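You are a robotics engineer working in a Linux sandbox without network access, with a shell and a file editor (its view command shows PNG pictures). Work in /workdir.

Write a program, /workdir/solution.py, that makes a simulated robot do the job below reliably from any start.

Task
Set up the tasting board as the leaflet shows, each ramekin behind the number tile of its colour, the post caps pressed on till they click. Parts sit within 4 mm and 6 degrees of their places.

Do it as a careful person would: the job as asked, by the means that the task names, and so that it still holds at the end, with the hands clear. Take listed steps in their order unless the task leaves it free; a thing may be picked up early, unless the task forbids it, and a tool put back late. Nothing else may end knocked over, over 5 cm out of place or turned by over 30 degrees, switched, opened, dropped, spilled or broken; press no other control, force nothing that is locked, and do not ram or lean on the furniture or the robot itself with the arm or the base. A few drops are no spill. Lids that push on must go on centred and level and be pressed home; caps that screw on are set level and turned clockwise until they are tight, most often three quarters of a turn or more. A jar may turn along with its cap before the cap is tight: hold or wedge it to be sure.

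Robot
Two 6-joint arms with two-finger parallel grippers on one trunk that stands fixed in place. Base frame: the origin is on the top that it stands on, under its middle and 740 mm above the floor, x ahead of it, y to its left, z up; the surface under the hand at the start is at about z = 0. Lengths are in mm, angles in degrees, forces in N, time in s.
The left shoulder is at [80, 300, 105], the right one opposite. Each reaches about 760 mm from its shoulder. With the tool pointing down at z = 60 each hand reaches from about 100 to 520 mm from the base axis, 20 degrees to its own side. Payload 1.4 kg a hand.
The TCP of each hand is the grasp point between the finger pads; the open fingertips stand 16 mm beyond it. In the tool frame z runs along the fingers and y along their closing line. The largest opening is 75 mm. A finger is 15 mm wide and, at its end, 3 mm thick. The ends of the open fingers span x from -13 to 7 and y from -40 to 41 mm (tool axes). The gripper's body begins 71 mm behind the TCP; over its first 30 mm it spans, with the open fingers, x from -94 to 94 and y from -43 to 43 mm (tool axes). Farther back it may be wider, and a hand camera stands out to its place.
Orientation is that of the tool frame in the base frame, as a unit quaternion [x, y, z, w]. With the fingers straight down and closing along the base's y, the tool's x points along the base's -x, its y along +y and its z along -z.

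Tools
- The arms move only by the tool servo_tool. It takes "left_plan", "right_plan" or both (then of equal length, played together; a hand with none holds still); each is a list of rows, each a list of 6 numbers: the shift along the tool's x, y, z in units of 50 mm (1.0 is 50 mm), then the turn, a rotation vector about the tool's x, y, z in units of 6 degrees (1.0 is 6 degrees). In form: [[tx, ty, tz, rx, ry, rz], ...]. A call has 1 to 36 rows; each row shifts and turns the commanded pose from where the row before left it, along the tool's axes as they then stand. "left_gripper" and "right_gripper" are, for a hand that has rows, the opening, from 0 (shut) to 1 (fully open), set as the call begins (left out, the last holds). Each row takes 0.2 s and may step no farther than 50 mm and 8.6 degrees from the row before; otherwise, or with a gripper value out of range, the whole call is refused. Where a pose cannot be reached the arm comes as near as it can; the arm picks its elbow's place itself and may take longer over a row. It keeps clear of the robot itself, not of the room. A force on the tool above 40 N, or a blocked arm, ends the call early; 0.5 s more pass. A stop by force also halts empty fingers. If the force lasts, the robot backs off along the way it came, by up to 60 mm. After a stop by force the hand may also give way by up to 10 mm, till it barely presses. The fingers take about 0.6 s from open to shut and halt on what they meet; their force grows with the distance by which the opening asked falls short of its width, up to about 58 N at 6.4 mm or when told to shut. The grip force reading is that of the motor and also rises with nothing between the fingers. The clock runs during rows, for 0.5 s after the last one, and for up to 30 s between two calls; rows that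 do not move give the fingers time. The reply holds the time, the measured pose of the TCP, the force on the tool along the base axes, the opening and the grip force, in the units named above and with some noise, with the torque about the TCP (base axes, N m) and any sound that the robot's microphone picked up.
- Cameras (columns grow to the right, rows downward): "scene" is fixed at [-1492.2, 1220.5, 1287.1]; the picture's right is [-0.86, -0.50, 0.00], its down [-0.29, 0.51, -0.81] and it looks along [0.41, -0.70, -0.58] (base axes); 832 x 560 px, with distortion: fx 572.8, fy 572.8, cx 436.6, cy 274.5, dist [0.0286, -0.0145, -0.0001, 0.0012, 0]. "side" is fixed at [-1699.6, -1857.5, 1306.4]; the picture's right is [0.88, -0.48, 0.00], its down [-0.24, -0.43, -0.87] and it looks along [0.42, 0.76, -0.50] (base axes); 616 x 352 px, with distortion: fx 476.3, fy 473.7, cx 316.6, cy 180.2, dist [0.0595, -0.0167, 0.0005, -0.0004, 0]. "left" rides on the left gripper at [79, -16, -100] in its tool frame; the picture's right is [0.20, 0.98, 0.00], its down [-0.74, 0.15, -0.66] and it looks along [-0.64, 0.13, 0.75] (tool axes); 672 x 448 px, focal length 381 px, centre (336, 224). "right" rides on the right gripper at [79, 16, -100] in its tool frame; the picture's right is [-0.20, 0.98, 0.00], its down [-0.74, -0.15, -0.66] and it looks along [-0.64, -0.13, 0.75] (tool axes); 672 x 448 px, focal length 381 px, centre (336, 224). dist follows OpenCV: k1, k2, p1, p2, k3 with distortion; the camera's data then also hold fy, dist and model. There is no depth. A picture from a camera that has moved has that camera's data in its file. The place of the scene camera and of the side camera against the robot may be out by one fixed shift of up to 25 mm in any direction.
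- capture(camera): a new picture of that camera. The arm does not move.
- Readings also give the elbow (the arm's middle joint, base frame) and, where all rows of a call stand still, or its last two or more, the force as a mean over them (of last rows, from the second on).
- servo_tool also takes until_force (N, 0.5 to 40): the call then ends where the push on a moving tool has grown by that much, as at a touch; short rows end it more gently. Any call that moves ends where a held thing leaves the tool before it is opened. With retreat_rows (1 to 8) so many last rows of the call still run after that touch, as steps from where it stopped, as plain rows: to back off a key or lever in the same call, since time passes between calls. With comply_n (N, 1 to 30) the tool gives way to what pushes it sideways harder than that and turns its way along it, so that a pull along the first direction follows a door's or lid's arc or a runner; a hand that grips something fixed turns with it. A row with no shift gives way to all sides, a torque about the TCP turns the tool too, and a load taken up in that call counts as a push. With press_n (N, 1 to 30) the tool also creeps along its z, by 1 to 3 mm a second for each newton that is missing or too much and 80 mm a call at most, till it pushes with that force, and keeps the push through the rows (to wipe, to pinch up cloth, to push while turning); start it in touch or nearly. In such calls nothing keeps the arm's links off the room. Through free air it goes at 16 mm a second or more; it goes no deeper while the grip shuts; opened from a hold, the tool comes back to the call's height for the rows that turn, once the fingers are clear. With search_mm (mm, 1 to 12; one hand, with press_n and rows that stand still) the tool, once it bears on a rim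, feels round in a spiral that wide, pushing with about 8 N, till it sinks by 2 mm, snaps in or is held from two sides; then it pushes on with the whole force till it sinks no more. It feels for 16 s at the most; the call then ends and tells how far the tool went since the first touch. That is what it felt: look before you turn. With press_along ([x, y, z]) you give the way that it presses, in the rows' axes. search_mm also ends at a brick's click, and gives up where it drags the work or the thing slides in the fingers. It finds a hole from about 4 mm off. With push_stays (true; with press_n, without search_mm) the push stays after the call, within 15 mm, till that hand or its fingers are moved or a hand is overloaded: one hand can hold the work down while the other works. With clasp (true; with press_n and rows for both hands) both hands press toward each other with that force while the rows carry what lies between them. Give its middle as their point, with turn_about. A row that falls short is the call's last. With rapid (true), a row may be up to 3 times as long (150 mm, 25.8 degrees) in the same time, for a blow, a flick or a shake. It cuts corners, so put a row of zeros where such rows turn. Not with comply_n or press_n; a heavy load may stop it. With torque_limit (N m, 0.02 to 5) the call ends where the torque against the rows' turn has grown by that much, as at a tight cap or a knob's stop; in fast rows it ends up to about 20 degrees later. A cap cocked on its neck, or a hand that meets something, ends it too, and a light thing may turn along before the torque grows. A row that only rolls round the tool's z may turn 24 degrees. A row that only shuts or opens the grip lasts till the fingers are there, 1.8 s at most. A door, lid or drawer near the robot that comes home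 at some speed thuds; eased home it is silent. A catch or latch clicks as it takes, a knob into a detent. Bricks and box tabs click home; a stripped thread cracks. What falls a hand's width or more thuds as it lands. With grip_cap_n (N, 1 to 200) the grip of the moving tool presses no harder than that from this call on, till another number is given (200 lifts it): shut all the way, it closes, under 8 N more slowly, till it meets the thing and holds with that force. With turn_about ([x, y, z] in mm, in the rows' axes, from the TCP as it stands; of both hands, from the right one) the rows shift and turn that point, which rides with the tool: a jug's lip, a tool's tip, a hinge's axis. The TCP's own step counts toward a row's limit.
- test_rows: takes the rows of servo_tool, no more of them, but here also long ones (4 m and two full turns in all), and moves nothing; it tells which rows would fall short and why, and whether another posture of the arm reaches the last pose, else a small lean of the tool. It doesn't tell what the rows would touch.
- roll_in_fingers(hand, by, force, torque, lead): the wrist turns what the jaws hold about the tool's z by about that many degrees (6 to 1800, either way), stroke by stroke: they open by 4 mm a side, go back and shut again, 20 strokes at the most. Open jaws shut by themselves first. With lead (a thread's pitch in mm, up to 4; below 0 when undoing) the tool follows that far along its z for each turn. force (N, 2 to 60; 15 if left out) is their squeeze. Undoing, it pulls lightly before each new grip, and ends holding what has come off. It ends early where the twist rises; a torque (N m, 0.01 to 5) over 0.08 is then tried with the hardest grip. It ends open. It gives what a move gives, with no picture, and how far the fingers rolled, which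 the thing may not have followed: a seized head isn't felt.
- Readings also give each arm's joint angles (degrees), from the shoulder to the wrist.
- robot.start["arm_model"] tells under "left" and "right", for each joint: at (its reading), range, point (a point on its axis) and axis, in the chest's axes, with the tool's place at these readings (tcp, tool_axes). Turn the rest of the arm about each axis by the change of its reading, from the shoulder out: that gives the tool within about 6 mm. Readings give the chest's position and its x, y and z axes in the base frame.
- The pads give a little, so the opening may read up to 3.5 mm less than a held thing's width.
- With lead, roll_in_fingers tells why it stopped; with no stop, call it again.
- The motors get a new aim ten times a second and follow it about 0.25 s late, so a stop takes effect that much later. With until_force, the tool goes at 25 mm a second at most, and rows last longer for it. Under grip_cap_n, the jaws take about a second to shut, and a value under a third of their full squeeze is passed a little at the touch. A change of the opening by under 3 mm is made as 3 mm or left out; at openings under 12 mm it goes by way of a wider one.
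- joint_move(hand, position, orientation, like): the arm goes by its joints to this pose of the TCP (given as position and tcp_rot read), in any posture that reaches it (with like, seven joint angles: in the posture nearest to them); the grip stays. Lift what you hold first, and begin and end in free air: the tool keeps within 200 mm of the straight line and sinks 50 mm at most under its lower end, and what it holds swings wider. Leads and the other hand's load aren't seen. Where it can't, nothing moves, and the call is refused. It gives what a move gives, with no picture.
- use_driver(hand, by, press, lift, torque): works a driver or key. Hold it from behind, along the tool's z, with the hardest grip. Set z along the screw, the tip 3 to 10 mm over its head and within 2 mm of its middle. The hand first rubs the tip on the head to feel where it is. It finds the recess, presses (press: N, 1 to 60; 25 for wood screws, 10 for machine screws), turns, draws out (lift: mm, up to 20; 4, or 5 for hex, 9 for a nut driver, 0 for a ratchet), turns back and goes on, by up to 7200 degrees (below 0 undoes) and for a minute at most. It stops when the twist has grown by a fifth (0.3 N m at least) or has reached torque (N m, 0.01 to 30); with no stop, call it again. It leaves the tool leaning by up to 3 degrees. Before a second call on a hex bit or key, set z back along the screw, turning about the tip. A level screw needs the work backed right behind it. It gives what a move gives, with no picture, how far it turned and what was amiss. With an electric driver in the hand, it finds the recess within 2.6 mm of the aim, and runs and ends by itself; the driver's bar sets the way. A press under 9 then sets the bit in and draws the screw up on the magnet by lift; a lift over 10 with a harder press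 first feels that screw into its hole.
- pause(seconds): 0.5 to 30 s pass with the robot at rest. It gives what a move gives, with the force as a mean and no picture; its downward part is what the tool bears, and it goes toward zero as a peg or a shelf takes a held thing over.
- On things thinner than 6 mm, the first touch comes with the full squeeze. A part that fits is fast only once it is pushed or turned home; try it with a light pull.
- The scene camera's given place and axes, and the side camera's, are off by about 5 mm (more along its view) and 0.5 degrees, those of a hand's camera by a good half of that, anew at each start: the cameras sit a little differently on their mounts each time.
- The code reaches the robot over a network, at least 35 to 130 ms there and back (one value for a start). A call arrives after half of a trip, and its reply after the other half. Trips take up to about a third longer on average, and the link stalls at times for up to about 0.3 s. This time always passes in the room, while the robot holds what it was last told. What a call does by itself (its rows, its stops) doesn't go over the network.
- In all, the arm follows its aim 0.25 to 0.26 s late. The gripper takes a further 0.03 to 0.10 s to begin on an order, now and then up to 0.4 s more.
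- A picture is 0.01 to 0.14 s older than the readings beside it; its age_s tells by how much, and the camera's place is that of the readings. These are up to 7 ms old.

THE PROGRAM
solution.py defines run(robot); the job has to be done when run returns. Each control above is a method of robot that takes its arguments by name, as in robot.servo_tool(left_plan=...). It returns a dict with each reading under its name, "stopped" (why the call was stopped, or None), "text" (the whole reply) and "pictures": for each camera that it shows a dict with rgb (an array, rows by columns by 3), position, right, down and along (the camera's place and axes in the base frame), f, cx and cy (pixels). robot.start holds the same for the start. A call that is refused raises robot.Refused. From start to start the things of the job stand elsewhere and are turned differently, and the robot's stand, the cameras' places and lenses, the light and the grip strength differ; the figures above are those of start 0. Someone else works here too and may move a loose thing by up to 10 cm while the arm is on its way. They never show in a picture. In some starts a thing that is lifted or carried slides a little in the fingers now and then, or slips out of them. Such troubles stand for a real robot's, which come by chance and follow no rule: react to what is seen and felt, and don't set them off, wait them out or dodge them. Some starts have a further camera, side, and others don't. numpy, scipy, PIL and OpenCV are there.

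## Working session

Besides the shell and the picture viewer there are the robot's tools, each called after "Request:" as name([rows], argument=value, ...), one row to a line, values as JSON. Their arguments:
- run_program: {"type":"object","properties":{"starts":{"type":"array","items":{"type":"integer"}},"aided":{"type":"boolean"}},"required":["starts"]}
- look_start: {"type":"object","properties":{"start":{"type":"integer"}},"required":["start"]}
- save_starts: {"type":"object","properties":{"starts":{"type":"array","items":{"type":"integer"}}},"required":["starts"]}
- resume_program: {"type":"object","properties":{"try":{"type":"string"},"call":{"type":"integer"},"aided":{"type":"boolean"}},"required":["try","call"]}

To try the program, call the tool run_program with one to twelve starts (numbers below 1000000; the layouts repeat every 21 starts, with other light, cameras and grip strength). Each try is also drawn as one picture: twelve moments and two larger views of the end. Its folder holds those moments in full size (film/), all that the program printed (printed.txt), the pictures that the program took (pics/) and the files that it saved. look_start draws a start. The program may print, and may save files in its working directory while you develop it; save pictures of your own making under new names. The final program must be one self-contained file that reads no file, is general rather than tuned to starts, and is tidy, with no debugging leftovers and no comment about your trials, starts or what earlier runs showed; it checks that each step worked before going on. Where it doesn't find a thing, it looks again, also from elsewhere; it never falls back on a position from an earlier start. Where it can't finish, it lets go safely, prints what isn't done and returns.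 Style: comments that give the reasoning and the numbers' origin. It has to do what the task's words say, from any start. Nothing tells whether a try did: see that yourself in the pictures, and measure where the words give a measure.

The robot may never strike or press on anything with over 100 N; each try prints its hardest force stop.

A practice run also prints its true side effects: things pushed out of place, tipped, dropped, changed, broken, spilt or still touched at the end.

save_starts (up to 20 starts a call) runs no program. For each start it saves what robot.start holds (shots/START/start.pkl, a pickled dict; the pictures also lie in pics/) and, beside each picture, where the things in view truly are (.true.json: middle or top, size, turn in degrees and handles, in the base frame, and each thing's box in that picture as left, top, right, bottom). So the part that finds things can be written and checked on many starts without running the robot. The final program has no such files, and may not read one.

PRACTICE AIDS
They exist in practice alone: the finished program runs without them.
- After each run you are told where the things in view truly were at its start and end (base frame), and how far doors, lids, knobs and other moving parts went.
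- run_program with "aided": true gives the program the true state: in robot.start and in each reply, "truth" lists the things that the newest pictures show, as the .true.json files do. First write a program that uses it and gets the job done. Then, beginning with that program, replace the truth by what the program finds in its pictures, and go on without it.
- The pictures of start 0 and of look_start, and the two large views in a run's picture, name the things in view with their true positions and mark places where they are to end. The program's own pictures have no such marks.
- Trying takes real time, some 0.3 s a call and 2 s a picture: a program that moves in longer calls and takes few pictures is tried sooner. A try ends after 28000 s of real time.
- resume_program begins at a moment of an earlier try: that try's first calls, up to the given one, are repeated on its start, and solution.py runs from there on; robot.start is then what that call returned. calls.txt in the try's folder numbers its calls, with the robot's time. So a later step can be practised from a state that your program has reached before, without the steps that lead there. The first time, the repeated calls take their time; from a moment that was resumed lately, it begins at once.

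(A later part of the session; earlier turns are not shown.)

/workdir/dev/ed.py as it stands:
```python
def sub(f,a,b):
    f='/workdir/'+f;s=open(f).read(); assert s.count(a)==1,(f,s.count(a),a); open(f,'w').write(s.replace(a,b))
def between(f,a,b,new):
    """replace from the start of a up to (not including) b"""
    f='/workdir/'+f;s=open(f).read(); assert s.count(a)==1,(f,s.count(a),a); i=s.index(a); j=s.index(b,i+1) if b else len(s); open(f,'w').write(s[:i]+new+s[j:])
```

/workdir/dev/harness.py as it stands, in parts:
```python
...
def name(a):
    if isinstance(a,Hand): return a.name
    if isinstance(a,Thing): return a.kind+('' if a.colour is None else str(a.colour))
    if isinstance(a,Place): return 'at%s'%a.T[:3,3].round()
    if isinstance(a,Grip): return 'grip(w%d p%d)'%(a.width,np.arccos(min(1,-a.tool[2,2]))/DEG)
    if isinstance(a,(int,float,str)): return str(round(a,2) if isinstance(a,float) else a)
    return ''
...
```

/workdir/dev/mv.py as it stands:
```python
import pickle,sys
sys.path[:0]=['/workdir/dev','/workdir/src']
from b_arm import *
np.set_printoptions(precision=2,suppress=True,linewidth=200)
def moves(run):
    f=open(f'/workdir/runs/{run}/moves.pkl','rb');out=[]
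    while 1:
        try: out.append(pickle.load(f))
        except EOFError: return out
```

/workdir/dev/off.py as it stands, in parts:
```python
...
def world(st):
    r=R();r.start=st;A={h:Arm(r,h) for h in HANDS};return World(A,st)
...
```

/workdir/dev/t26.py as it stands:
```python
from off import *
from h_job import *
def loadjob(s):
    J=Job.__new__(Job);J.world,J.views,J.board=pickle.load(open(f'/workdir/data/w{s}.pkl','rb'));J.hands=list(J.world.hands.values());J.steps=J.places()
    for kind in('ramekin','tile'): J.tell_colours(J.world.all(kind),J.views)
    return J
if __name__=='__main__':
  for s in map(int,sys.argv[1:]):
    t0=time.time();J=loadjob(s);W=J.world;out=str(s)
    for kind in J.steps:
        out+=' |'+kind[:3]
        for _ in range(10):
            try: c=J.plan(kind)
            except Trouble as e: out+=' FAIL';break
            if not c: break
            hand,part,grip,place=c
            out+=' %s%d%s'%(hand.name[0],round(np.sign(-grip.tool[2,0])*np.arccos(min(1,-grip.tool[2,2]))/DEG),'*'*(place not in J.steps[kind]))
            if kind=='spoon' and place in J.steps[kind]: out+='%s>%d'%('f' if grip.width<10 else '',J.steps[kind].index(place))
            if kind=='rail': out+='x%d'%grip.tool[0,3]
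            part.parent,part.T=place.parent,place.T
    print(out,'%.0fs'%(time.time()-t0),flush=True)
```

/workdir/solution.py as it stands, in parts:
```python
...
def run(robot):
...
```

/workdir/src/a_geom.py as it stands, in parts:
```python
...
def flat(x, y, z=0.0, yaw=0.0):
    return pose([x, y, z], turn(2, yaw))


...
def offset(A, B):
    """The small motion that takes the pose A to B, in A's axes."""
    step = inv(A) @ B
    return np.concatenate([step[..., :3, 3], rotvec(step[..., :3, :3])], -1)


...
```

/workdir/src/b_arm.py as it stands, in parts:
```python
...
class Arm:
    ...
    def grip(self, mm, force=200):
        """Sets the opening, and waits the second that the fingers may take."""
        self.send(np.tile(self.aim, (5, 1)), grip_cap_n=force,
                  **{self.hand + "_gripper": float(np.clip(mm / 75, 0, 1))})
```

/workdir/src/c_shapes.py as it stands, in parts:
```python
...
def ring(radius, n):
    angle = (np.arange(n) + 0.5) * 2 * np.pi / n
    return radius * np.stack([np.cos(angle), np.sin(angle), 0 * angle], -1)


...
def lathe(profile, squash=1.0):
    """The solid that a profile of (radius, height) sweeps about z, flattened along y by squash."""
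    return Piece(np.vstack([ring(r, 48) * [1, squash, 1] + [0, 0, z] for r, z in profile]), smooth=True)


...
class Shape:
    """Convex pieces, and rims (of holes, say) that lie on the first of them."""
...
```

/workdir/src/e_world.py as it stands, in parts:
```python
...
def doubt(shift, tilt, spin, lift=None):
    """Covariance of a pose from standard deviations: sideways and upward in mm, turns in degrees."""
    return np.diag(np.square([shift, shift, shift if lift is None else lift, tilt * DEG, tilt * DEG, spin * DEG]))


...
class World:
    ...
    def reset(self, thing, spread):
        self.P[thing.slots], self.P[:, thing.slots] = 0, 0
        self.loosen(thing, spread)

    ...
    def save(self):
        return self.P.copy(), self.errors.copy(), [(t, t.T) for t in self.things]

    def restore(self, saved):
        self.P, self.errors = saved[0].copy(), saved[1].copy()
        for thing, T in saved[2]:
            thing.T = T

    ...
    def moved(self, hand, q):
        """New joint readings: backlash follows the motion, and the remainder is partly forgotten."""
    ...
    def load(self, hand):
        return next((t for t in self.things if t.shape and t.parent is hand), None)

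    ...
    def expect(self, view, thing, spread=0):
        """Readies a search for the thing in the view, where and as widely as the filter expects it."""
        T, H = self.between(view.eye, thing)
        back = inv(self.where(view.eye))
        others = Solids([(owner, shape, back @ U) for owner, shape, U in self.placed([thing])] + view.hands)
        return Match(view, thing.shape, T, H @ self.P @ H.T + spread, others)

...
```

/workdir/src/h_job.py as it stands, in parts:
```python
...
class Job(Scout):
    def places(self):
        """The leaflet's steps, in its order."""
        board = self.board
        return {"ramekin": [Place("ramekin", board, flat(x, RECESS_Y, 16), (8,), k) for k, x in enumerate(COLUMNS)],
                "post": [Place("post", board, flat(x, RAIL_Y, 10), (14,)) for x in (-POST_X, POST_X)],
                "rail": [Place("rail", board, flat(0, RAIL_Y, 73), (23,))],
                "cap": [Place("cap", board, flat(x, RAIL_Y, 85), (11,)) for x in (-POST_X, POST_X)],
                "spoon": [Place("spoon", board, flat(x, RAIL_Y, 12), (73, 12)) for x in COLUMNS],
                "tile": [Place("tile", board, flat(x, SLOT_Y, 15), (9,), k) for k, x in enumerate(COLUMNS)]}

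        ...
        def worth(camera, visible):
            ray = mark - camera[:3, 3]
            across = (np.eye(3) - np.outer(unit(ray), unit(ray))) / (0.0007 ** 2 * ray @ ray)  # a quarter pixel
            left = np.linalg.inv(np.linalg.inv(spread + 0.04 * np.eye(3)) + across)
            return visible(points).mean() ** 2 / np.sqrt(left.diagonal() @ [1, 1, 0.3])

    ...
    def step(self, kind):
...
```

Request:
run_program(starts=[7,3], aided=true)

```text
start 7: the program crashed; ended at 179 s after 68 calls; force stops 0; side effects: none; picture: runs/014_start7/film.png
truly, at the start (base frame, mm): tasting board middle [334.0, -21.0, 12.0], turned -92.0 degrees; tasting ramekin middle [390.0, 204.0, 17.0], turned -92.0 degrees; number tile middle [210.0, 0.0, 23.0], turned -98.0 degrees; tasting spoon middle [339.0, -400.0, 70.0], turned -86.0 degrees; tasting ramekin middle [301.0, 211.0, 17.0], turned -94.0 degrees; number tile middle [190.0, -143.0, 23.0], turned -98.0 degrees; tasting spoon middle [399.0, -395.0, 70.0], turned -86.0 degrees; tasting ramekin middle [434.0, 309.0, 17.0], turned -66.0 degrees; number tile middle [220.0, 71.0, 23.0], turned -98.0 degrees; tasting spoon middle [459.0, -391.0, 70.0], turned -86.0 degrees; tasting ramekin middle [285.0, 300.0, 17.0], turned -85.0 degrees; number tile middle [200.0, -71.0, 23.0], turned -98.0 degrees; tasting spoon middle [519.0, -386.0, 70.0], turned -86.0 degrees; rail post middle [335.0, -293.0, 49.0], turned -96.0 degrees; rail post middle [406.0, -301.0, 49.0], turned -96.0 degrees; spoon rail middle [108.0, -41.0, 6.0], turned 95.0 degrees
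truly, at the end (base frame, mm): tasting board middle [334.0, -21.0, 12.0], turned -92.0 degrees; tasting ramekin middle [390.0, 204.0, 17.0], turned -92.0 degrees; number tile middle [210.0, 0.0, 23.0], turned -98.0 degrees; tasting spoon middle [339.0, -400.0, 70.0], turned -86.0 degrees; tasting ramekin middle [301.0, 211.0, 17.0], turned -94.0 degrees; number tile middle [190.0, -143.0, 23.0], turned -98.0 degrees; tasting spoon middle [399.0, -395.0, 70.0], turned -86.0 degrees; tasting ramekin middle [434.0, 309.0, 17.0], turned -66.0 degrees; number tile middle [220.0, 71.0, 23.0], turned -98.0 degrees; tasting spoon middle [459.0, -391.0, 70.0], turned -86.0 degrees; tasting ramekin middle [285.0, 300.0, 17.0], turned -85.0 degrees; number tile middle [200.0, -71.0, 23.0], turned -98.0 degrees; tasting spoon middle [519.0, -386.0, 70.0], turned -86.0 degrees; rail post middle [335.0, -293.0, 49.0], turned -96.0 degrees; rail post middle [406.0, -301.0, 49.0], turned -96.0 degrees; spoon rail middle [108.0, -41.0, 6.0], turned 95.0 degrees
w.8/2 [0.79 0.41 0.2  0.13 0.22 0.15] [0.05 0.05 0.06 0.22 0.14 0.13]
w.8/6 [0.81 0.4  0.13 0.09 0.19 0.14] [0.07 0.04 0.05 0.18 0.1  0.13]
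w2/1 [0.52 0.2  0.16 0.05 0.07 0.08] [0.03 0.08 0.09 0.08 0.06 0.08]
w.8/1 [0.61 0.23 0.18 0.12 0.14 0.09] [0.05 0.07 0.08 0.16 0.11 0.11]
w2/4 [0.46 0.25 0.14 0.07 0.13 0.11] [0.03 0.05 0.08 0.14 0.07 0.13]
wdeg [0.31 0.16 0.11 0.06 0.1  0.08] [0.03 0.04 0.05 0.11 0.05 0.08]
Traceback (most recent call last):
  File "solution.py", line 23, in run
    A.send(np.array(f(q)));E.append(offset(C.fk(q),C.fk(A.q))/[1,1,1,DEG,DEG,DEG]);Q.append((A.q-q)/DEG)
    ~~~~~~^^^^^^^^^^^^^^^^
  File "/workdir/src/b_arm.py", line 41, in send
    reply = self.robot.servo_tool(**{self.hand + "_plan": rows.tolist()}, **more)
Refused: row 2 steps farther than a row can; nothing moved

start 3: the program crashed; ended at 173 s after 68 calls; force stops 0; side effects: none; picture: runs/014_start3/film.png
truly, at the start (base frame, mm): tasting board middle [471.0, 95.0, 12.0], turned -100.0 degrees; tasting ramekin middle [560.0, 329.0, 17.0], turned -100.0 degrees; number tile middle [330.0, 118.0, 23.0], turned -106.0 degrees; tasting spoon middle [293.0, -181.0, 70.0], turned -98.0 degrees; tasting ramekin middle [327.0, 297.0, 17.0], turned -133.0 degrees; number tile middle [290.0, -20.0, 23.0], turned -106.0 degrees; tasting spoon middle [352.0, -190.0, 70.0], turned -98.0 degrees; tasting ramekin middle [684.0, 395.0, 17.0], turned -110.0 degrees; number tile middle [350.0, 187.0, 23.0], turned -106.0 degrees; tasting spoon middle [412.0, -198.0, 70.0], turned -98.0 degrees; tasting ramekin middle [463.0, 431.0, 17.0], turned -66.0 degrees; number tile middle [310.0, 49.0, 23.0], turned -106.0 degrees; tasting spoon middle [471.0, -206.0, 70.0], turned -98.0 degrees; rail post middle [372.0, -100.0, 49.0], turned -104.0 degrees; rail post middle [442.0, -117.0, 49.0], turned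 -104.0 degrees; spoon rail middle [221.0, 81.0, 6.0], turned 72.0 degrees
truly, at the end (base frame, mm): tasting board middle [471.0, 95.0, 12.0], turned -100.0 degrees; tasting ramekin middle [560.0, 329.0, 17.0], turned -100.0 degrees; number tile middle [330.0, 118.0, 23.0], turned -106.0 degrees; tasting spoon middle [293.0, -181.0, 70.0], turned -98.0 degrees; tasting ramekin middle [327.0, 297.0, 17.0], turned -133.0 degrees; number tile middle [290.0, -20.0, 23.0], turned -106.0 degrees; tasting spoon middle [352.0, -190.0, 70.0], turned -98.0 degrees; tasting ramekin middle [684.0, 395.0, 17.0], turned -110.0 degrees; number tile middle [350.0, 187.0, 23.0], turned -106.0 degrees; tasting spoon middle [412.0, -198.0, 70.0], turned -98.0 degrees; tasting ramekin middle [463.0, 431.0, 17.0], turned -66.0 degrees; number tile middle [310.0, 49.0, 23.0], turned -106.0 degrees; tasting spoon middle [471.0, -206.0, 70.0], turned -98.0 degrees; rail post middle [372.0, -100.0, 49.0], turned -104.0 degrees; rail post middle [442.0, -117.0, 49.0], turned -104.0 degrees; spoon rail middle [221.0, 81.0, 6.0], turned 72.0 degrees
w.8/2 [0.73 0.41 0.24 0.12 0.18 0.1 ] [0.07 0.03 0.05 0.21 0.11 0.1 ]
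w.8/6 [0.67 0.2  0.17 0.08 0.17 0.08] [0.02 0.03 0.03 0.18 0.08 0.09]
w2/1 [0.35 0.35 0.12 0.18 0.11 0.16] [0.07 0.03 0.04 0.1  0.2  0.19]
w.8/1 [0.99 0.4  0.15 0.11 0.24 0.14] [0.05 0.05 0.06 0.23 0.11 0.14]
w2/4 [0.7  0.22 0.17 0.09 0.16 0.12] [0.06 0.05 0.05 0.17 0.09 0.14]
wdeg [0.64 0.34 0.15 0.07 0.15 0.08] [0.06 0.04 0.05 0.16 0.06 0.08]
Traceback (most recent call last):
  File "solution.py", line 23, in run
    A.send(np.array(f(q)));E.append(offset(C.fk(q),C.fk(A.q))/[1,1,1,DEG,DEG,DEG]);Q.append((A.q-q)/DEG)
    ~~~~~~^^^^^^^^^^^^^^^^
  File "/workdir/src/b_arm.py", line 41, in send
    reply = self.robot.servo_tool(**{self.hand + "_plan": rows.tolist()}, **more)
Refused: row 2 steps farther than a row can; nothing moved
```

```bash
cd /workdir/dev; python - <<'E'
from ed import *
sub('src/h_job.py','flat(0, RAIL_Y, 73), (23,))','flat(0, RAIL_Y, 74), (22,))')
sub('src/h_job.py','flat(x, RAIL_Y, 85), (11,))','flat(x, RAIL_Y, 86), (10,))')
sub('src/h_job.py','(73, 12))','(74, 12))')
E
cat > fake.py <<'E'
"""kinematic dry run of the whole job: no pictures, perfect arm"""
from t26 import *
import harness
from harness import name
class M: good=True;share=1;sought=100;found=100
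class Fake(Job):
    def play(s,hand,action,*a,**k):
        s.calls+=1
        if action=='follow':
            hand.arm.q=np.array(a[0][-1]);s.world.moved(hand,hand.arm.q)
        if action=='grip': hand.width=a[0] if a[0] else s.w
        hand.arm.text='heard: snap'
    def look(s,hand): s.looks+=1;return {t:M for t in s.world.things if t.shape}
    def take(s,hand,part,grip):
        s.w=grip.width;s.out+=' %s%s%d'%(hand.name[0].upper(),part.kind[:2],np.arccos(min(1,-grip.tool[2,2]))/DEG);return super().take(hand,part,grip)
    def watch(s,*a):
        s.val=0;r=super().watch(*a);s.out+='(%s)'%('--' if r is None else '%.1f'%s.val);return r
    def peer(s,target,worth,*a):
        def w(c,v):
            x=worth(c,v);s.val=max(getattr(s,'val',0),x);return x
        return super().peer(target,w,*a)
    def __setattr__(s,k,v):
        if k=='trouble' and v: s.out+=' !!'+str(v)
        object.__setattr__(s,k,v)
if __name__=='__main__':
  for n in map(int,sys.argv[1:]):
    t0=time.time();J=loadjob(n);J.__class__=Fake;J.out=str(n);J.calls=J.looks=0
    if hasattr(J,'begin'): J.begin()
    try:
        for kind in J.steps:
            if not J.step(kind): J.out+=' FAILED'
    except Exception as e: J.out+=' EXC '+repr(e);import traceback;traceback.print_exc() if not isinstance(e,RuntimeError) else 0
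    print(J.out,'calls',J.calls,J.looks,'%.0fs'%(time.time()-t0),flush=True)
E
cat par.sh; ./par.sh fake.py
```

```text
#!/bin/bash
export OMP_NUM_THREADS=1
(python3 $1 0 2 4 6 8 10 12 14 16 18 20 > /tmp/a.txt 2>&1 & python3 $1 1 3 5 7 9 11 13 15 17 19 > /tmp/b.txt 2>&1; wait); cat /tmp/a.txt /tmp/b.txt
0 Lra11 Lra11 Lra18 Lra30 Rpo17(0.5) Rpo11 Lpo41(0.4) Lra36(0.1) Lca14(0.4) Rca29(0.4) Rsp40(0.3)(0.3) Rsp45(0.3)(0.3) Rsp55(0.3)(0.3) Lsp39(0.2)(0.2) Rsp55(0.2)(0.3) Lti10(0.4) Rti10(0.4) Lti10(0.2) Lti15(0.5) calls 343 137 8s
2 Lra12 Lra24 Lra30 Lra42 Rpo12(0.5) Rpo42(0.5) Rra24(0.1) Rca9(0.5) Lca24(0.4) Rsp30(0.3)(0.3) Rsp29(0.2)(0.3) Rsp40(0.2)(0.3) Rsp55(0.2)(0.3) Lti9(0.5) Rti9(0.5) Rti9(0.6) Rti9(0.3) calls 303 123 5s
4 Lra11 Lra11 Lra11 Lra29 Lpo17(0.5) Lpo23(0.2) Rra36(0.1) Lca14(0.4) Lca24(0.4) Lsp30(0.3)(0.3) Lsp35(0.3)(0.3) Lsp45(0.3)(0.3) Lsp60(0.2)(0.2) Lti9(0.3) Lti9(0.5) Lti9(0.7) Lti0(0.7) calls 304 123 5s
6 Lra12 Lra12 Lra29 Lra29 Rpo12(--) Lpo30(0.5) Rra29(0.0) Lca24(0.4) Rca34(--) Rsp35(--)(--) Rsp45(--)(--) Lsp50(0.2)(0.2) Rsp45(--)(--) Rsp60(--)(--) Lti9(0.3) Lti9(0.4) Lti9(0.3) Rti9(--) calls 318 121 6s
8 Lra11 Lra12 Lra12 Lra11 Rpo12(0.5) Lpo30(0.5) Lra17(0.1) Lca9(0.5) Rca15(0.4) Rsp35(0.3)(0.3) Lsp60(0.2)(0.2) Rsp40(0.3)(0.3) Rsp30(0.3)(0.3) Lti10(0.3) Rti10(0.5) Lti10(0.6) Rti10(0.5) calls 309 123 10s
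10 Lra12 Lra11 Lra23 Lra35 Rpo12(--) Lpo54(0.4) Rra36(0.0) Lca19(0.4) Rca29(--) Rsp30(--)(--) Rsp35(--)(--) Rsp45(--)(--) Rsp60(--)(--) Lti9(0.4) Rti9(--) Rti9(--) Rti14(--) calls 286 110 4s
12 Lra11 Lra11 Lra12 Lra24 Rpo11(0.5) Lpo53(--) Rra30(0.1) Lca14(0.5) Rca24(0.4) Rsp30(0.3)(0.3) Rsp40(0.3)(0.3) Rsp50(0.2)(0.3) Lsp40(--)(--) Rsp50(0.3)(0.3) Rti9(0.4) Lti9(--) Rti9(0.4) Rti14(0.5) calls 327 128 7s
14 Lra11 Lra11 Lra11 Lra24 Rpo24(0.5) Lpo42(0.4) Lra24(0.1) Rca34(0.4) Lca9(0.2) Rsp40(0.3)(0.3) Rsp44(0.3)(0.3) Rsp55(0.3)(0.3) Lsp40(0.2)(0.2) Rsp55(0.3)(0.2) Rti10(0.3) Lti10(0.3) Rti15(0.4) Lti10(0.4) calls 327 132 9s
16 Lra11 Lra11 Lra23 Lra30 Rpo24(--) Lpo48(--) Lra30(0.0) Lca15(--) Rca29(--) Rsp15(--) Rsp40(--)(--) Rsp45(--)(--) Lsp65(--)(--) Rsp55(0.0)(--) Rti10(--) Rti15(--) Lti10(--) Rti15(--) calls 304 114 5s
18 Lra12 Lra11 Lra11 Lra18 Rpo17(0.5) Lpo41(0.5) Lra17(0.1) Lca10(0.5) Lca39(0.3) Rsp34(0.3)(0.3) Rsp40(0.3)(0.2) Rsp50(0.3)(0.3) Rsp60(0.3)(0.2) Rti10(0.4) Rti10(0.6) Lti10(0.3) Lti10(0.6) calls 306 123 8s
20 Lra11 Lra11 Lra17 Lra29 Rpo17(0.5) Rpo47(0.5) Lra36(0.1) Lca14(0.5) Rca19(0.4) Rsp34(0.3)(0.3) Rsp40(0.3)(0.3) Rsp45(0.2)(0.2) Rsp60(0.2)(0.2) Rti9(0.4) Lti9(0.3) Rti9(0.6) Lti14(0.5) calls 305 123 6s
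1 Lra17 Lra18 Lra23 Lra35 Rpo12(0.5) Rpo48(0.5) Rra30(0.1) Lca24(--) Rca29(0.4) Rsp35(0.3)(0.3) Rsp40(0.3)(0.3) Rsp49(0.2)(0.3) Lsp44(--)(--) Rsp50(0.3)(0.3) Lti10(--) Lti10(--) Rti10(0.3) Lti15(--) calls 322 126 6s
3 Lra11 Lra17 Lra18 Lra48 Lpo30(0.3) Rpo24(0.4) Rra36(0.1) Lca24(0.4) Lca39(0.3) Lsp54(0.3)(0.2) Rsp19(0.3) Lsp39(0.2)(0.2) Rsp50(0.2)(0.2) Lsp59(0.3)(0.3) Lti10(0.4) Lti10(0.7) Lti10(0.4) Lti15(0.6) calls 320 130 9s
5 Lra12 Lra11 Lra12 Lra24 Rpo11(0.3) Lpo47(0.2) Rra29(0.1) Lca9(0.4) Rca19(0.5) Rsp29(0.3)(0.3) Rsp39(0.2)(0.3) Rsp49(0.2)(0.2) Lsp34(0.2)(0.2) Rsp49(0.2)(0.2) Lti10(0.4) Lti10(0.5) Rti10(0.2) Rti10(0.4) calls 331 132 8s
7 Lra11 Lra12 Lra11 Lra17 Rpo12(--) Rpo36(0.4) Lra17(0.1) Lca4(0.4) Rca19(--) Rsp29(--)(--) Rsp34(--)(--) Rsp40(--)(--) Rsp55(--)(--) Lti10(0.5) Rti10(--) Lti10(0.6) Rti10(--) calls 292 111 5s
9 Lra11 Lra12 Lra11 Lra24 Rpo24(--) Rpo12 Lpo36(0.4) Lra29(0.1) Lca10(0.5) Rca24(--) Rsp40(--)(--) Rsp60(0.2)(0.2) Rsp50(--)(0.3) Rsp25(--) Lsp70(0.2)(0.2) Rti10(--) Rti10(--) Lti10(0.4) Rti20(0.1) calls 322 127 7s
11 Lra11 Lra12 Lra18 Lra29 Rpo17(0.5) Lpo53(0.4) Lra30(0.1) Lca14(0.5) Rca19(0.4) Rsp40(0.2)(0.3) Rsp44(0.2)(0.3) Rsp54(0.2)(0.2) Lsp39(0.2)(0.2) Rsp55(0.2)(0.2) Lti10(0.2) Rti10(0.3) Lti10(0.2) Lti15(0.5) calls 325 132 7s
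13 Lra11 Lra11 Lra18 Lra30 Rpo17(--) Lpo47(0.4) Lra30(0.1) Lca14(0.4) Rca20(--) Rsp45(--)(--) Rsp35(--)(--) Rsp50(0.2)(0.3) Rsp59(0.2)(0.2) Rti10(--) Rti10(--) Lti10(0.3) Rti10(--) calls 291 114 4s
15 Lra12 Lra11 Lra17 Lra29 Rpo18(0.5) Lpo48(--) Lra35(0.0) Lca19(--) Rca19(0.4) Rsp35(0.3)(0.3) Rsp45(0.3)(0.3) Rsp55(0.2)(0.2) Lsp39(--)(--) Rsp55(0.2)(0.2) Rti10(0.4) Lti10(--) Rti10(0.4) Rti15(0.4) calls 319 127 7s
17 Lra18 Lra24 Lra24 Lra29 Rpo18(--) Lpo30(0.3) Rra35(--) Lca35(0.3) Lca45(0.3) Lsp45(0.3)(0.3) Lsp50(0.3)(0.3) Lsp59(0.2)(0.2) Rsp44(--)(--) Lti9(0.4) Lti9(0.3) Lti15(0.5) Lti14(0.5) calls 301 119 5s
19 Lra12 Lra17 Lra29 Lra24 Rpo18(0.5) Rpo54(0.3) Lra29(0.1) Lca14(0.5) Rca19(0.4) Rsp34(0.3)(0.3) Rsp40(0.3)(0.3) Rsp50(0.3)(0.3) Rsp59(0.2)(0.3) Rti10(0.3) Rti15(0.5) Lti10(0.3) Rti10(0.3) calls 302 123 6s
```

```bash
cd /workdir/dev; python - <<'E'
from mv import *
for d in moves('012_start7'):
    if 281<=d['n']<=292 or 324<=d['n']<=326:
        h=d['hand'];r=d['reply'];print(d['n'],d['action'],r[h+'_position'],r[h+'_gripper_width'],r[h+'_finger_force'],r[h+'_ft_force'],r[h+'_joint angles'])
import cv2
a=[cv2.resize(cv2.imread('/workdir/runs/012_start7/ov/%03d.jpg'%n),None,fx=.6,fy=.6,interpolation=cv2.INTER_AREA) for n in (275,289,293,331)]
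cv2.imwrite('/workdir/view/a.png',np.vstack([np.hstack(a[:2]),np.hstack(a[2:])]))
E
```

```text
281 follow [390.4, 124.8, 109.4] 19.9 50.7 [-5.0, 3.7, -0.6] [30.4, 20.5, 0.0, 82.9, 69.5, 82.4, -60.8]
282 follow [391.9, 126.0, 111.5] 19.9 50.9 [6.4, -5.1, 4.2] [29.9, 17.9, 0.0, 85.9, 66.4, 81.8, -61.5]
283 push [391.0, 125.8, 108.9] 19.9 51.1 [-4.5, 2.5, 4.2] [30.0, 18.1, 0.0, 86.2, 66.2, 81.7, -61.5]
284 push [390.4, 125.2, 108.2] 19.9 51.4 [-1.1, 1.2, 10.2] [30.0, 18.2, 0.0, 86.3, 66.1, 81.6, -61.5]
285 push [389.3, 125.1, 105.7] 19.9 50.6 [-4.2, 3.0, 14.5] [30.1, 18.6, 0.0, 86.3, 66.4, 81.5, -61.5]
286 push [388.7, 124.3, 104.3] 19.9 50.6 [-3.5, 1.2, 22.0] [30.2, 18.7, 0.0, 86.5, 66.3, 81.4, -61.5]
287 push [387.0, 125.2, 98.2] 19.9 51.1 [-3.1, 2.0, 24.8] [30.1, 19.4, 0.0, 86.9, 66.3, 81.3, -61.5]
288 push [387.1, 124.6, 96.8] 19.9 50.7 [-4.6, 3.3, 30.5] [30.2, 19.5, 0.0, 87.0, 66.1, 81.2, -61.5]
290 ease [390.2, 124.7, 108.4] 19.9 51.3 [-1.7, 1.0, 4.7] [30.2, 18.4, 0.0, 85.9, 66.5, 81.7, -61.4]
291 grip [390.2, 124.7, 108.4] 35.8 0.1 [-2.0, 0.9, 1.1] [30.2, 18.4, 0.0, 85.9, 66.5, 81.7, -61.4]
292 follow [391.5, 126.9, 128.0] 35.8 0.1 [-2.8, 2.3, -2.9] [29.7, 18.3, 0.0, 81.6, 70.7, 81.7, -61.6]
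324 grip [514.7, -384.6, 121.7] 22.0 51.0 [0.6, 0.2, 0.1] [-12.2, 25.9, 0.0, 75.3, 50.8, 81.9, -13.8]
325 follow [512.3, -385.4, 157.1] 22.0 50.9 [-10.7, 3.3, -5.5] [-12.3, 27.4, 0.0, 64.7, 60.8, 81.9, -13.9]
326 ease [512.4, -384.8, 157.4] 22.0 51.1 [0.0, 0.0, -0.5] [-12.2, 27.3, 0.0, 64.8, 60.7, 81.9, -13.8]
```

View /workdir/view/a.png

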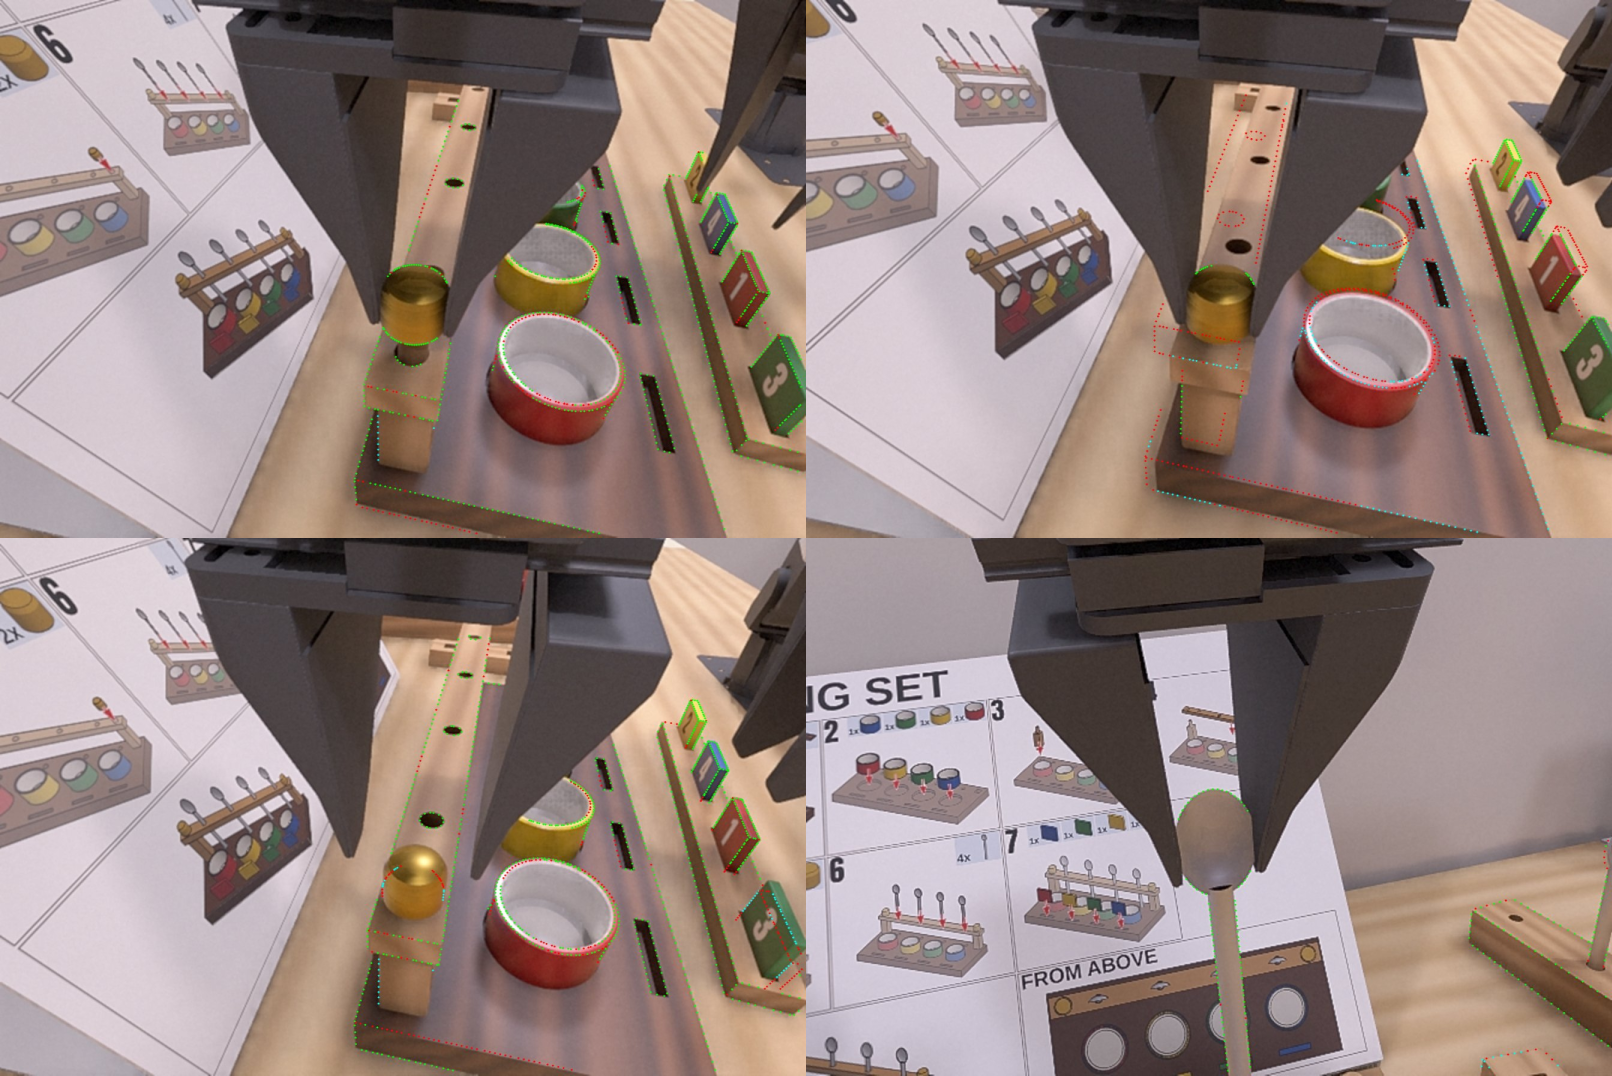

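```bash
cd /workdir/dev; cat > t30.py <<'E'
import harness,pickle
from harness import *
def shape(dr_out,dr_in,dz,dw):
    return Shape([lathe([(26.2+dr_out, 32.4+dz), (27+dr_out, 33.2+dz), (26+dr_out, 34.1+dz)]), lathe([(24.7+dw, 0), (26.35+dw, 1.5), (26.35+dw, 32.8+dz)])],[rim(ring(24.9+dr_in, 48), (0, 0, 34.2+dz))])
Js=[pickle.load(open('/workdir/runs/'+p,'rb')) for p in('012_start7/ck/260.pkl','010_start7/ck/152.pkl')]
for par in [(0,0,0,0),(.2,.2,0,0),(.2,.2,0,.2),(.3,.3,0,.3),(0,.3,0,0),(.3,0,0,.2),(.3,.3,-.2,.3),(.45,.45,-.2,.45)]:
    E=[];sh=[]
    for J in Js:
        W=J.world;s0=W.save()
        for v in J.views[-10:]:
            for r in W.all('ramekin'):
                W.restore(s0);r.shape=shape(*par);r.T=J.steps['ramekin'][r.colour].T;W.reset(r,doubt(2,0.1,0,2))
                m=W.expect(v,r).run(W.rng)
                if m.found>55 and m.share>.65:
                    e=offset(m.expected,m.T);E.append(e[:3]);sh.append(m.share)
        W.restore(s0)
    print(par,len(E),np.median(E,0),np.std(E,0),np.mean(sh).round(3))
E
OMP_NUM_THREADS=1 python t30.py
```

```text
(0, 0, 0, 0) 22 [-0.12  0.43  0.34] [0.52 0.79 2.76] 0.807
(0.2, 0.2, 0, 0) 22 [ 0.22  0.7  -0.31] [0.67 1.   1.6 ] 0.789
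(0.2, 0.2, 0, 0.2) 20 [ 0.25  0.71 -0.31] [0.64 0.75 1.58] 0.81
(0.3, 0.3, 0, 0.3) 20 [ 0.66  0.48 -0.61] [0.94 0.87 2.89] 0.81
(0, 0.3, 0, 0) 19 [0.15 0.52 0.13] [0.6  1.03 2.05] 0.78
(0.3, 0, 0, 0.2) 22 [ 0.43  0.56 -0.49] [0.8  0.88 2.78] 0.824
(0.3, 0.3, -0.2, 0.3) 21 [ 0.92  0.59 -0.49] [0.87 0.8  1.7 ] 0.814
(0.45, 0.45, -0.2, 0.45) 21 [ 0.99  0.96 -0.89] [1.19 1.02 2.8 ] 0.805
```

```bash
cd /workdir; grep -n -B3 -A4 "TEXT" runs/010_start7/log.txt | cut -c1-420; grep " r follow" runs/010_start7/log.txt | head -12 | cut -c1-100
```

```text
217-143   LOOK l board:106/106 post:81/85 ramekin2:60/74 spoonS:60/66 leaflet:49/60 postS:36/43 spoon:6/14! ramekin3:86/112 spoon:8/9! E[0.29 0.02 13.03 | -0.05 -0.18 0.00] sig[0.11 0.18 0.13]
218-143     truth in board [115.28  -5.98  46.  ] yaw -57.0 est [114.19  -5.85  46.08]
219-143   watch left ramekin3 at[114.  -6.  16.] 8
220:144     TEXT None ["right hand out of reach, approached as far as the arm can: row 15 (row 15: the arm would meet the robot's body; short by 4.0 mm and 0.0 degrees)"]
221-144     r follow n5 dq[ 58.17 -20.45  45.86 -29.39  36.52  47.93] err[-0.02  0.18 -1.06  2.05 -0.18 -0.06] F [ 2 -3  4] E[0.29 0.02 13.03 | -0.05 -0.18 0.00]
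222-145     LOOK r board:124/138 tile1:74/96 spoonS:83/93 post:66/84(s11) postS:58/69 tileS:62/68 ramekin2:40/68 spoon:59/61 spoon:59/60 spoon:46/59 post:27/32 spoon:31/34 leaflet:8/28! ramekin1:2/10! ramekin3:39/58 E[0.42 0.00 12.93 | -0.05 -0.27 0.00] sig[0.11 0.13 0.09]
223-145       truth in board [115.28  -5.98  46.  ] yaw -57.0 est [114.29  -5.82  45.98]
224-145   enter left ramekin3 at[114.  -6.  16.] 8
  4 r follow n3 dq[-0.04 -6.83 -1.46  0.19 -0.19 -0.03] err[ 0.16  0.23 -0.11  0.18  0.05 -0.23] F [
  5 r follow n1 dq[ -0.85 -27.94  23.61  -3.3    1.28  -0.69] err[ 0.15 -0.1  -0.17  0.31  0.13  0.0
 19 r follow n1 dq[ 21.64  -1.48   1.18  -6.09  -5.45 -12.46] err[-0.08  0.49 -0.21  0.27  0.02  0.1
 21 r follow n1 dq[ 15.41  14.63 -12.72   6.38  13.26  43.6 ] err[-0.09  0.19  0.35 -0.08 -0.13 -0.2
 23 r follow n1 dq[ 11.25  -6.42  10.91   3.33 -10.38 -57.97] err[-0.2  -0.19  0.31  0.01 -0.14  0.2
 25 r follow n1 dq[-32.76 -22.81  16.86   0.21   2.85  27.26] err[-0.14 -0.05 -0.13  0.3  -0.18 -0. 
 27 r follow n1 dq[-38.23  10.82  -9.22  -3.85   1.39   6.19] err[ 0.18 -0.26  0.49 -0.47  0.4   0.1
 29 r follow n1 dq[20.39 -2.9  -1.92 -5.01 -2.99 -9.65] err[-0.05 -0.17 -0.25  0.35 -0.21 -0.22] F [
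107     r follow n3 dq[ 51.8  -12.26  55.63 -67.88 -23.28  -3.64] err[-0.12 -0.04  0.15  0.95 -0.12 
125       r follow n3 dq[-48.8   10.36 -51.89  70.82  25.47   8.04] err[ 0.23  0.2   0.17 -0.55 -0.0
144     r follow n5 dq[ 58.17 -20.45  45.86 -29.39  36.52  47.93] err[-0.02  0.18 -1.06  2.05 -0.18 
154     r follow n5 dq[-58.18  54.23 -62.    16.51 -34.95 -44.42] err[-0.68 -0.79  1.68 -2.97 -1.15 
```

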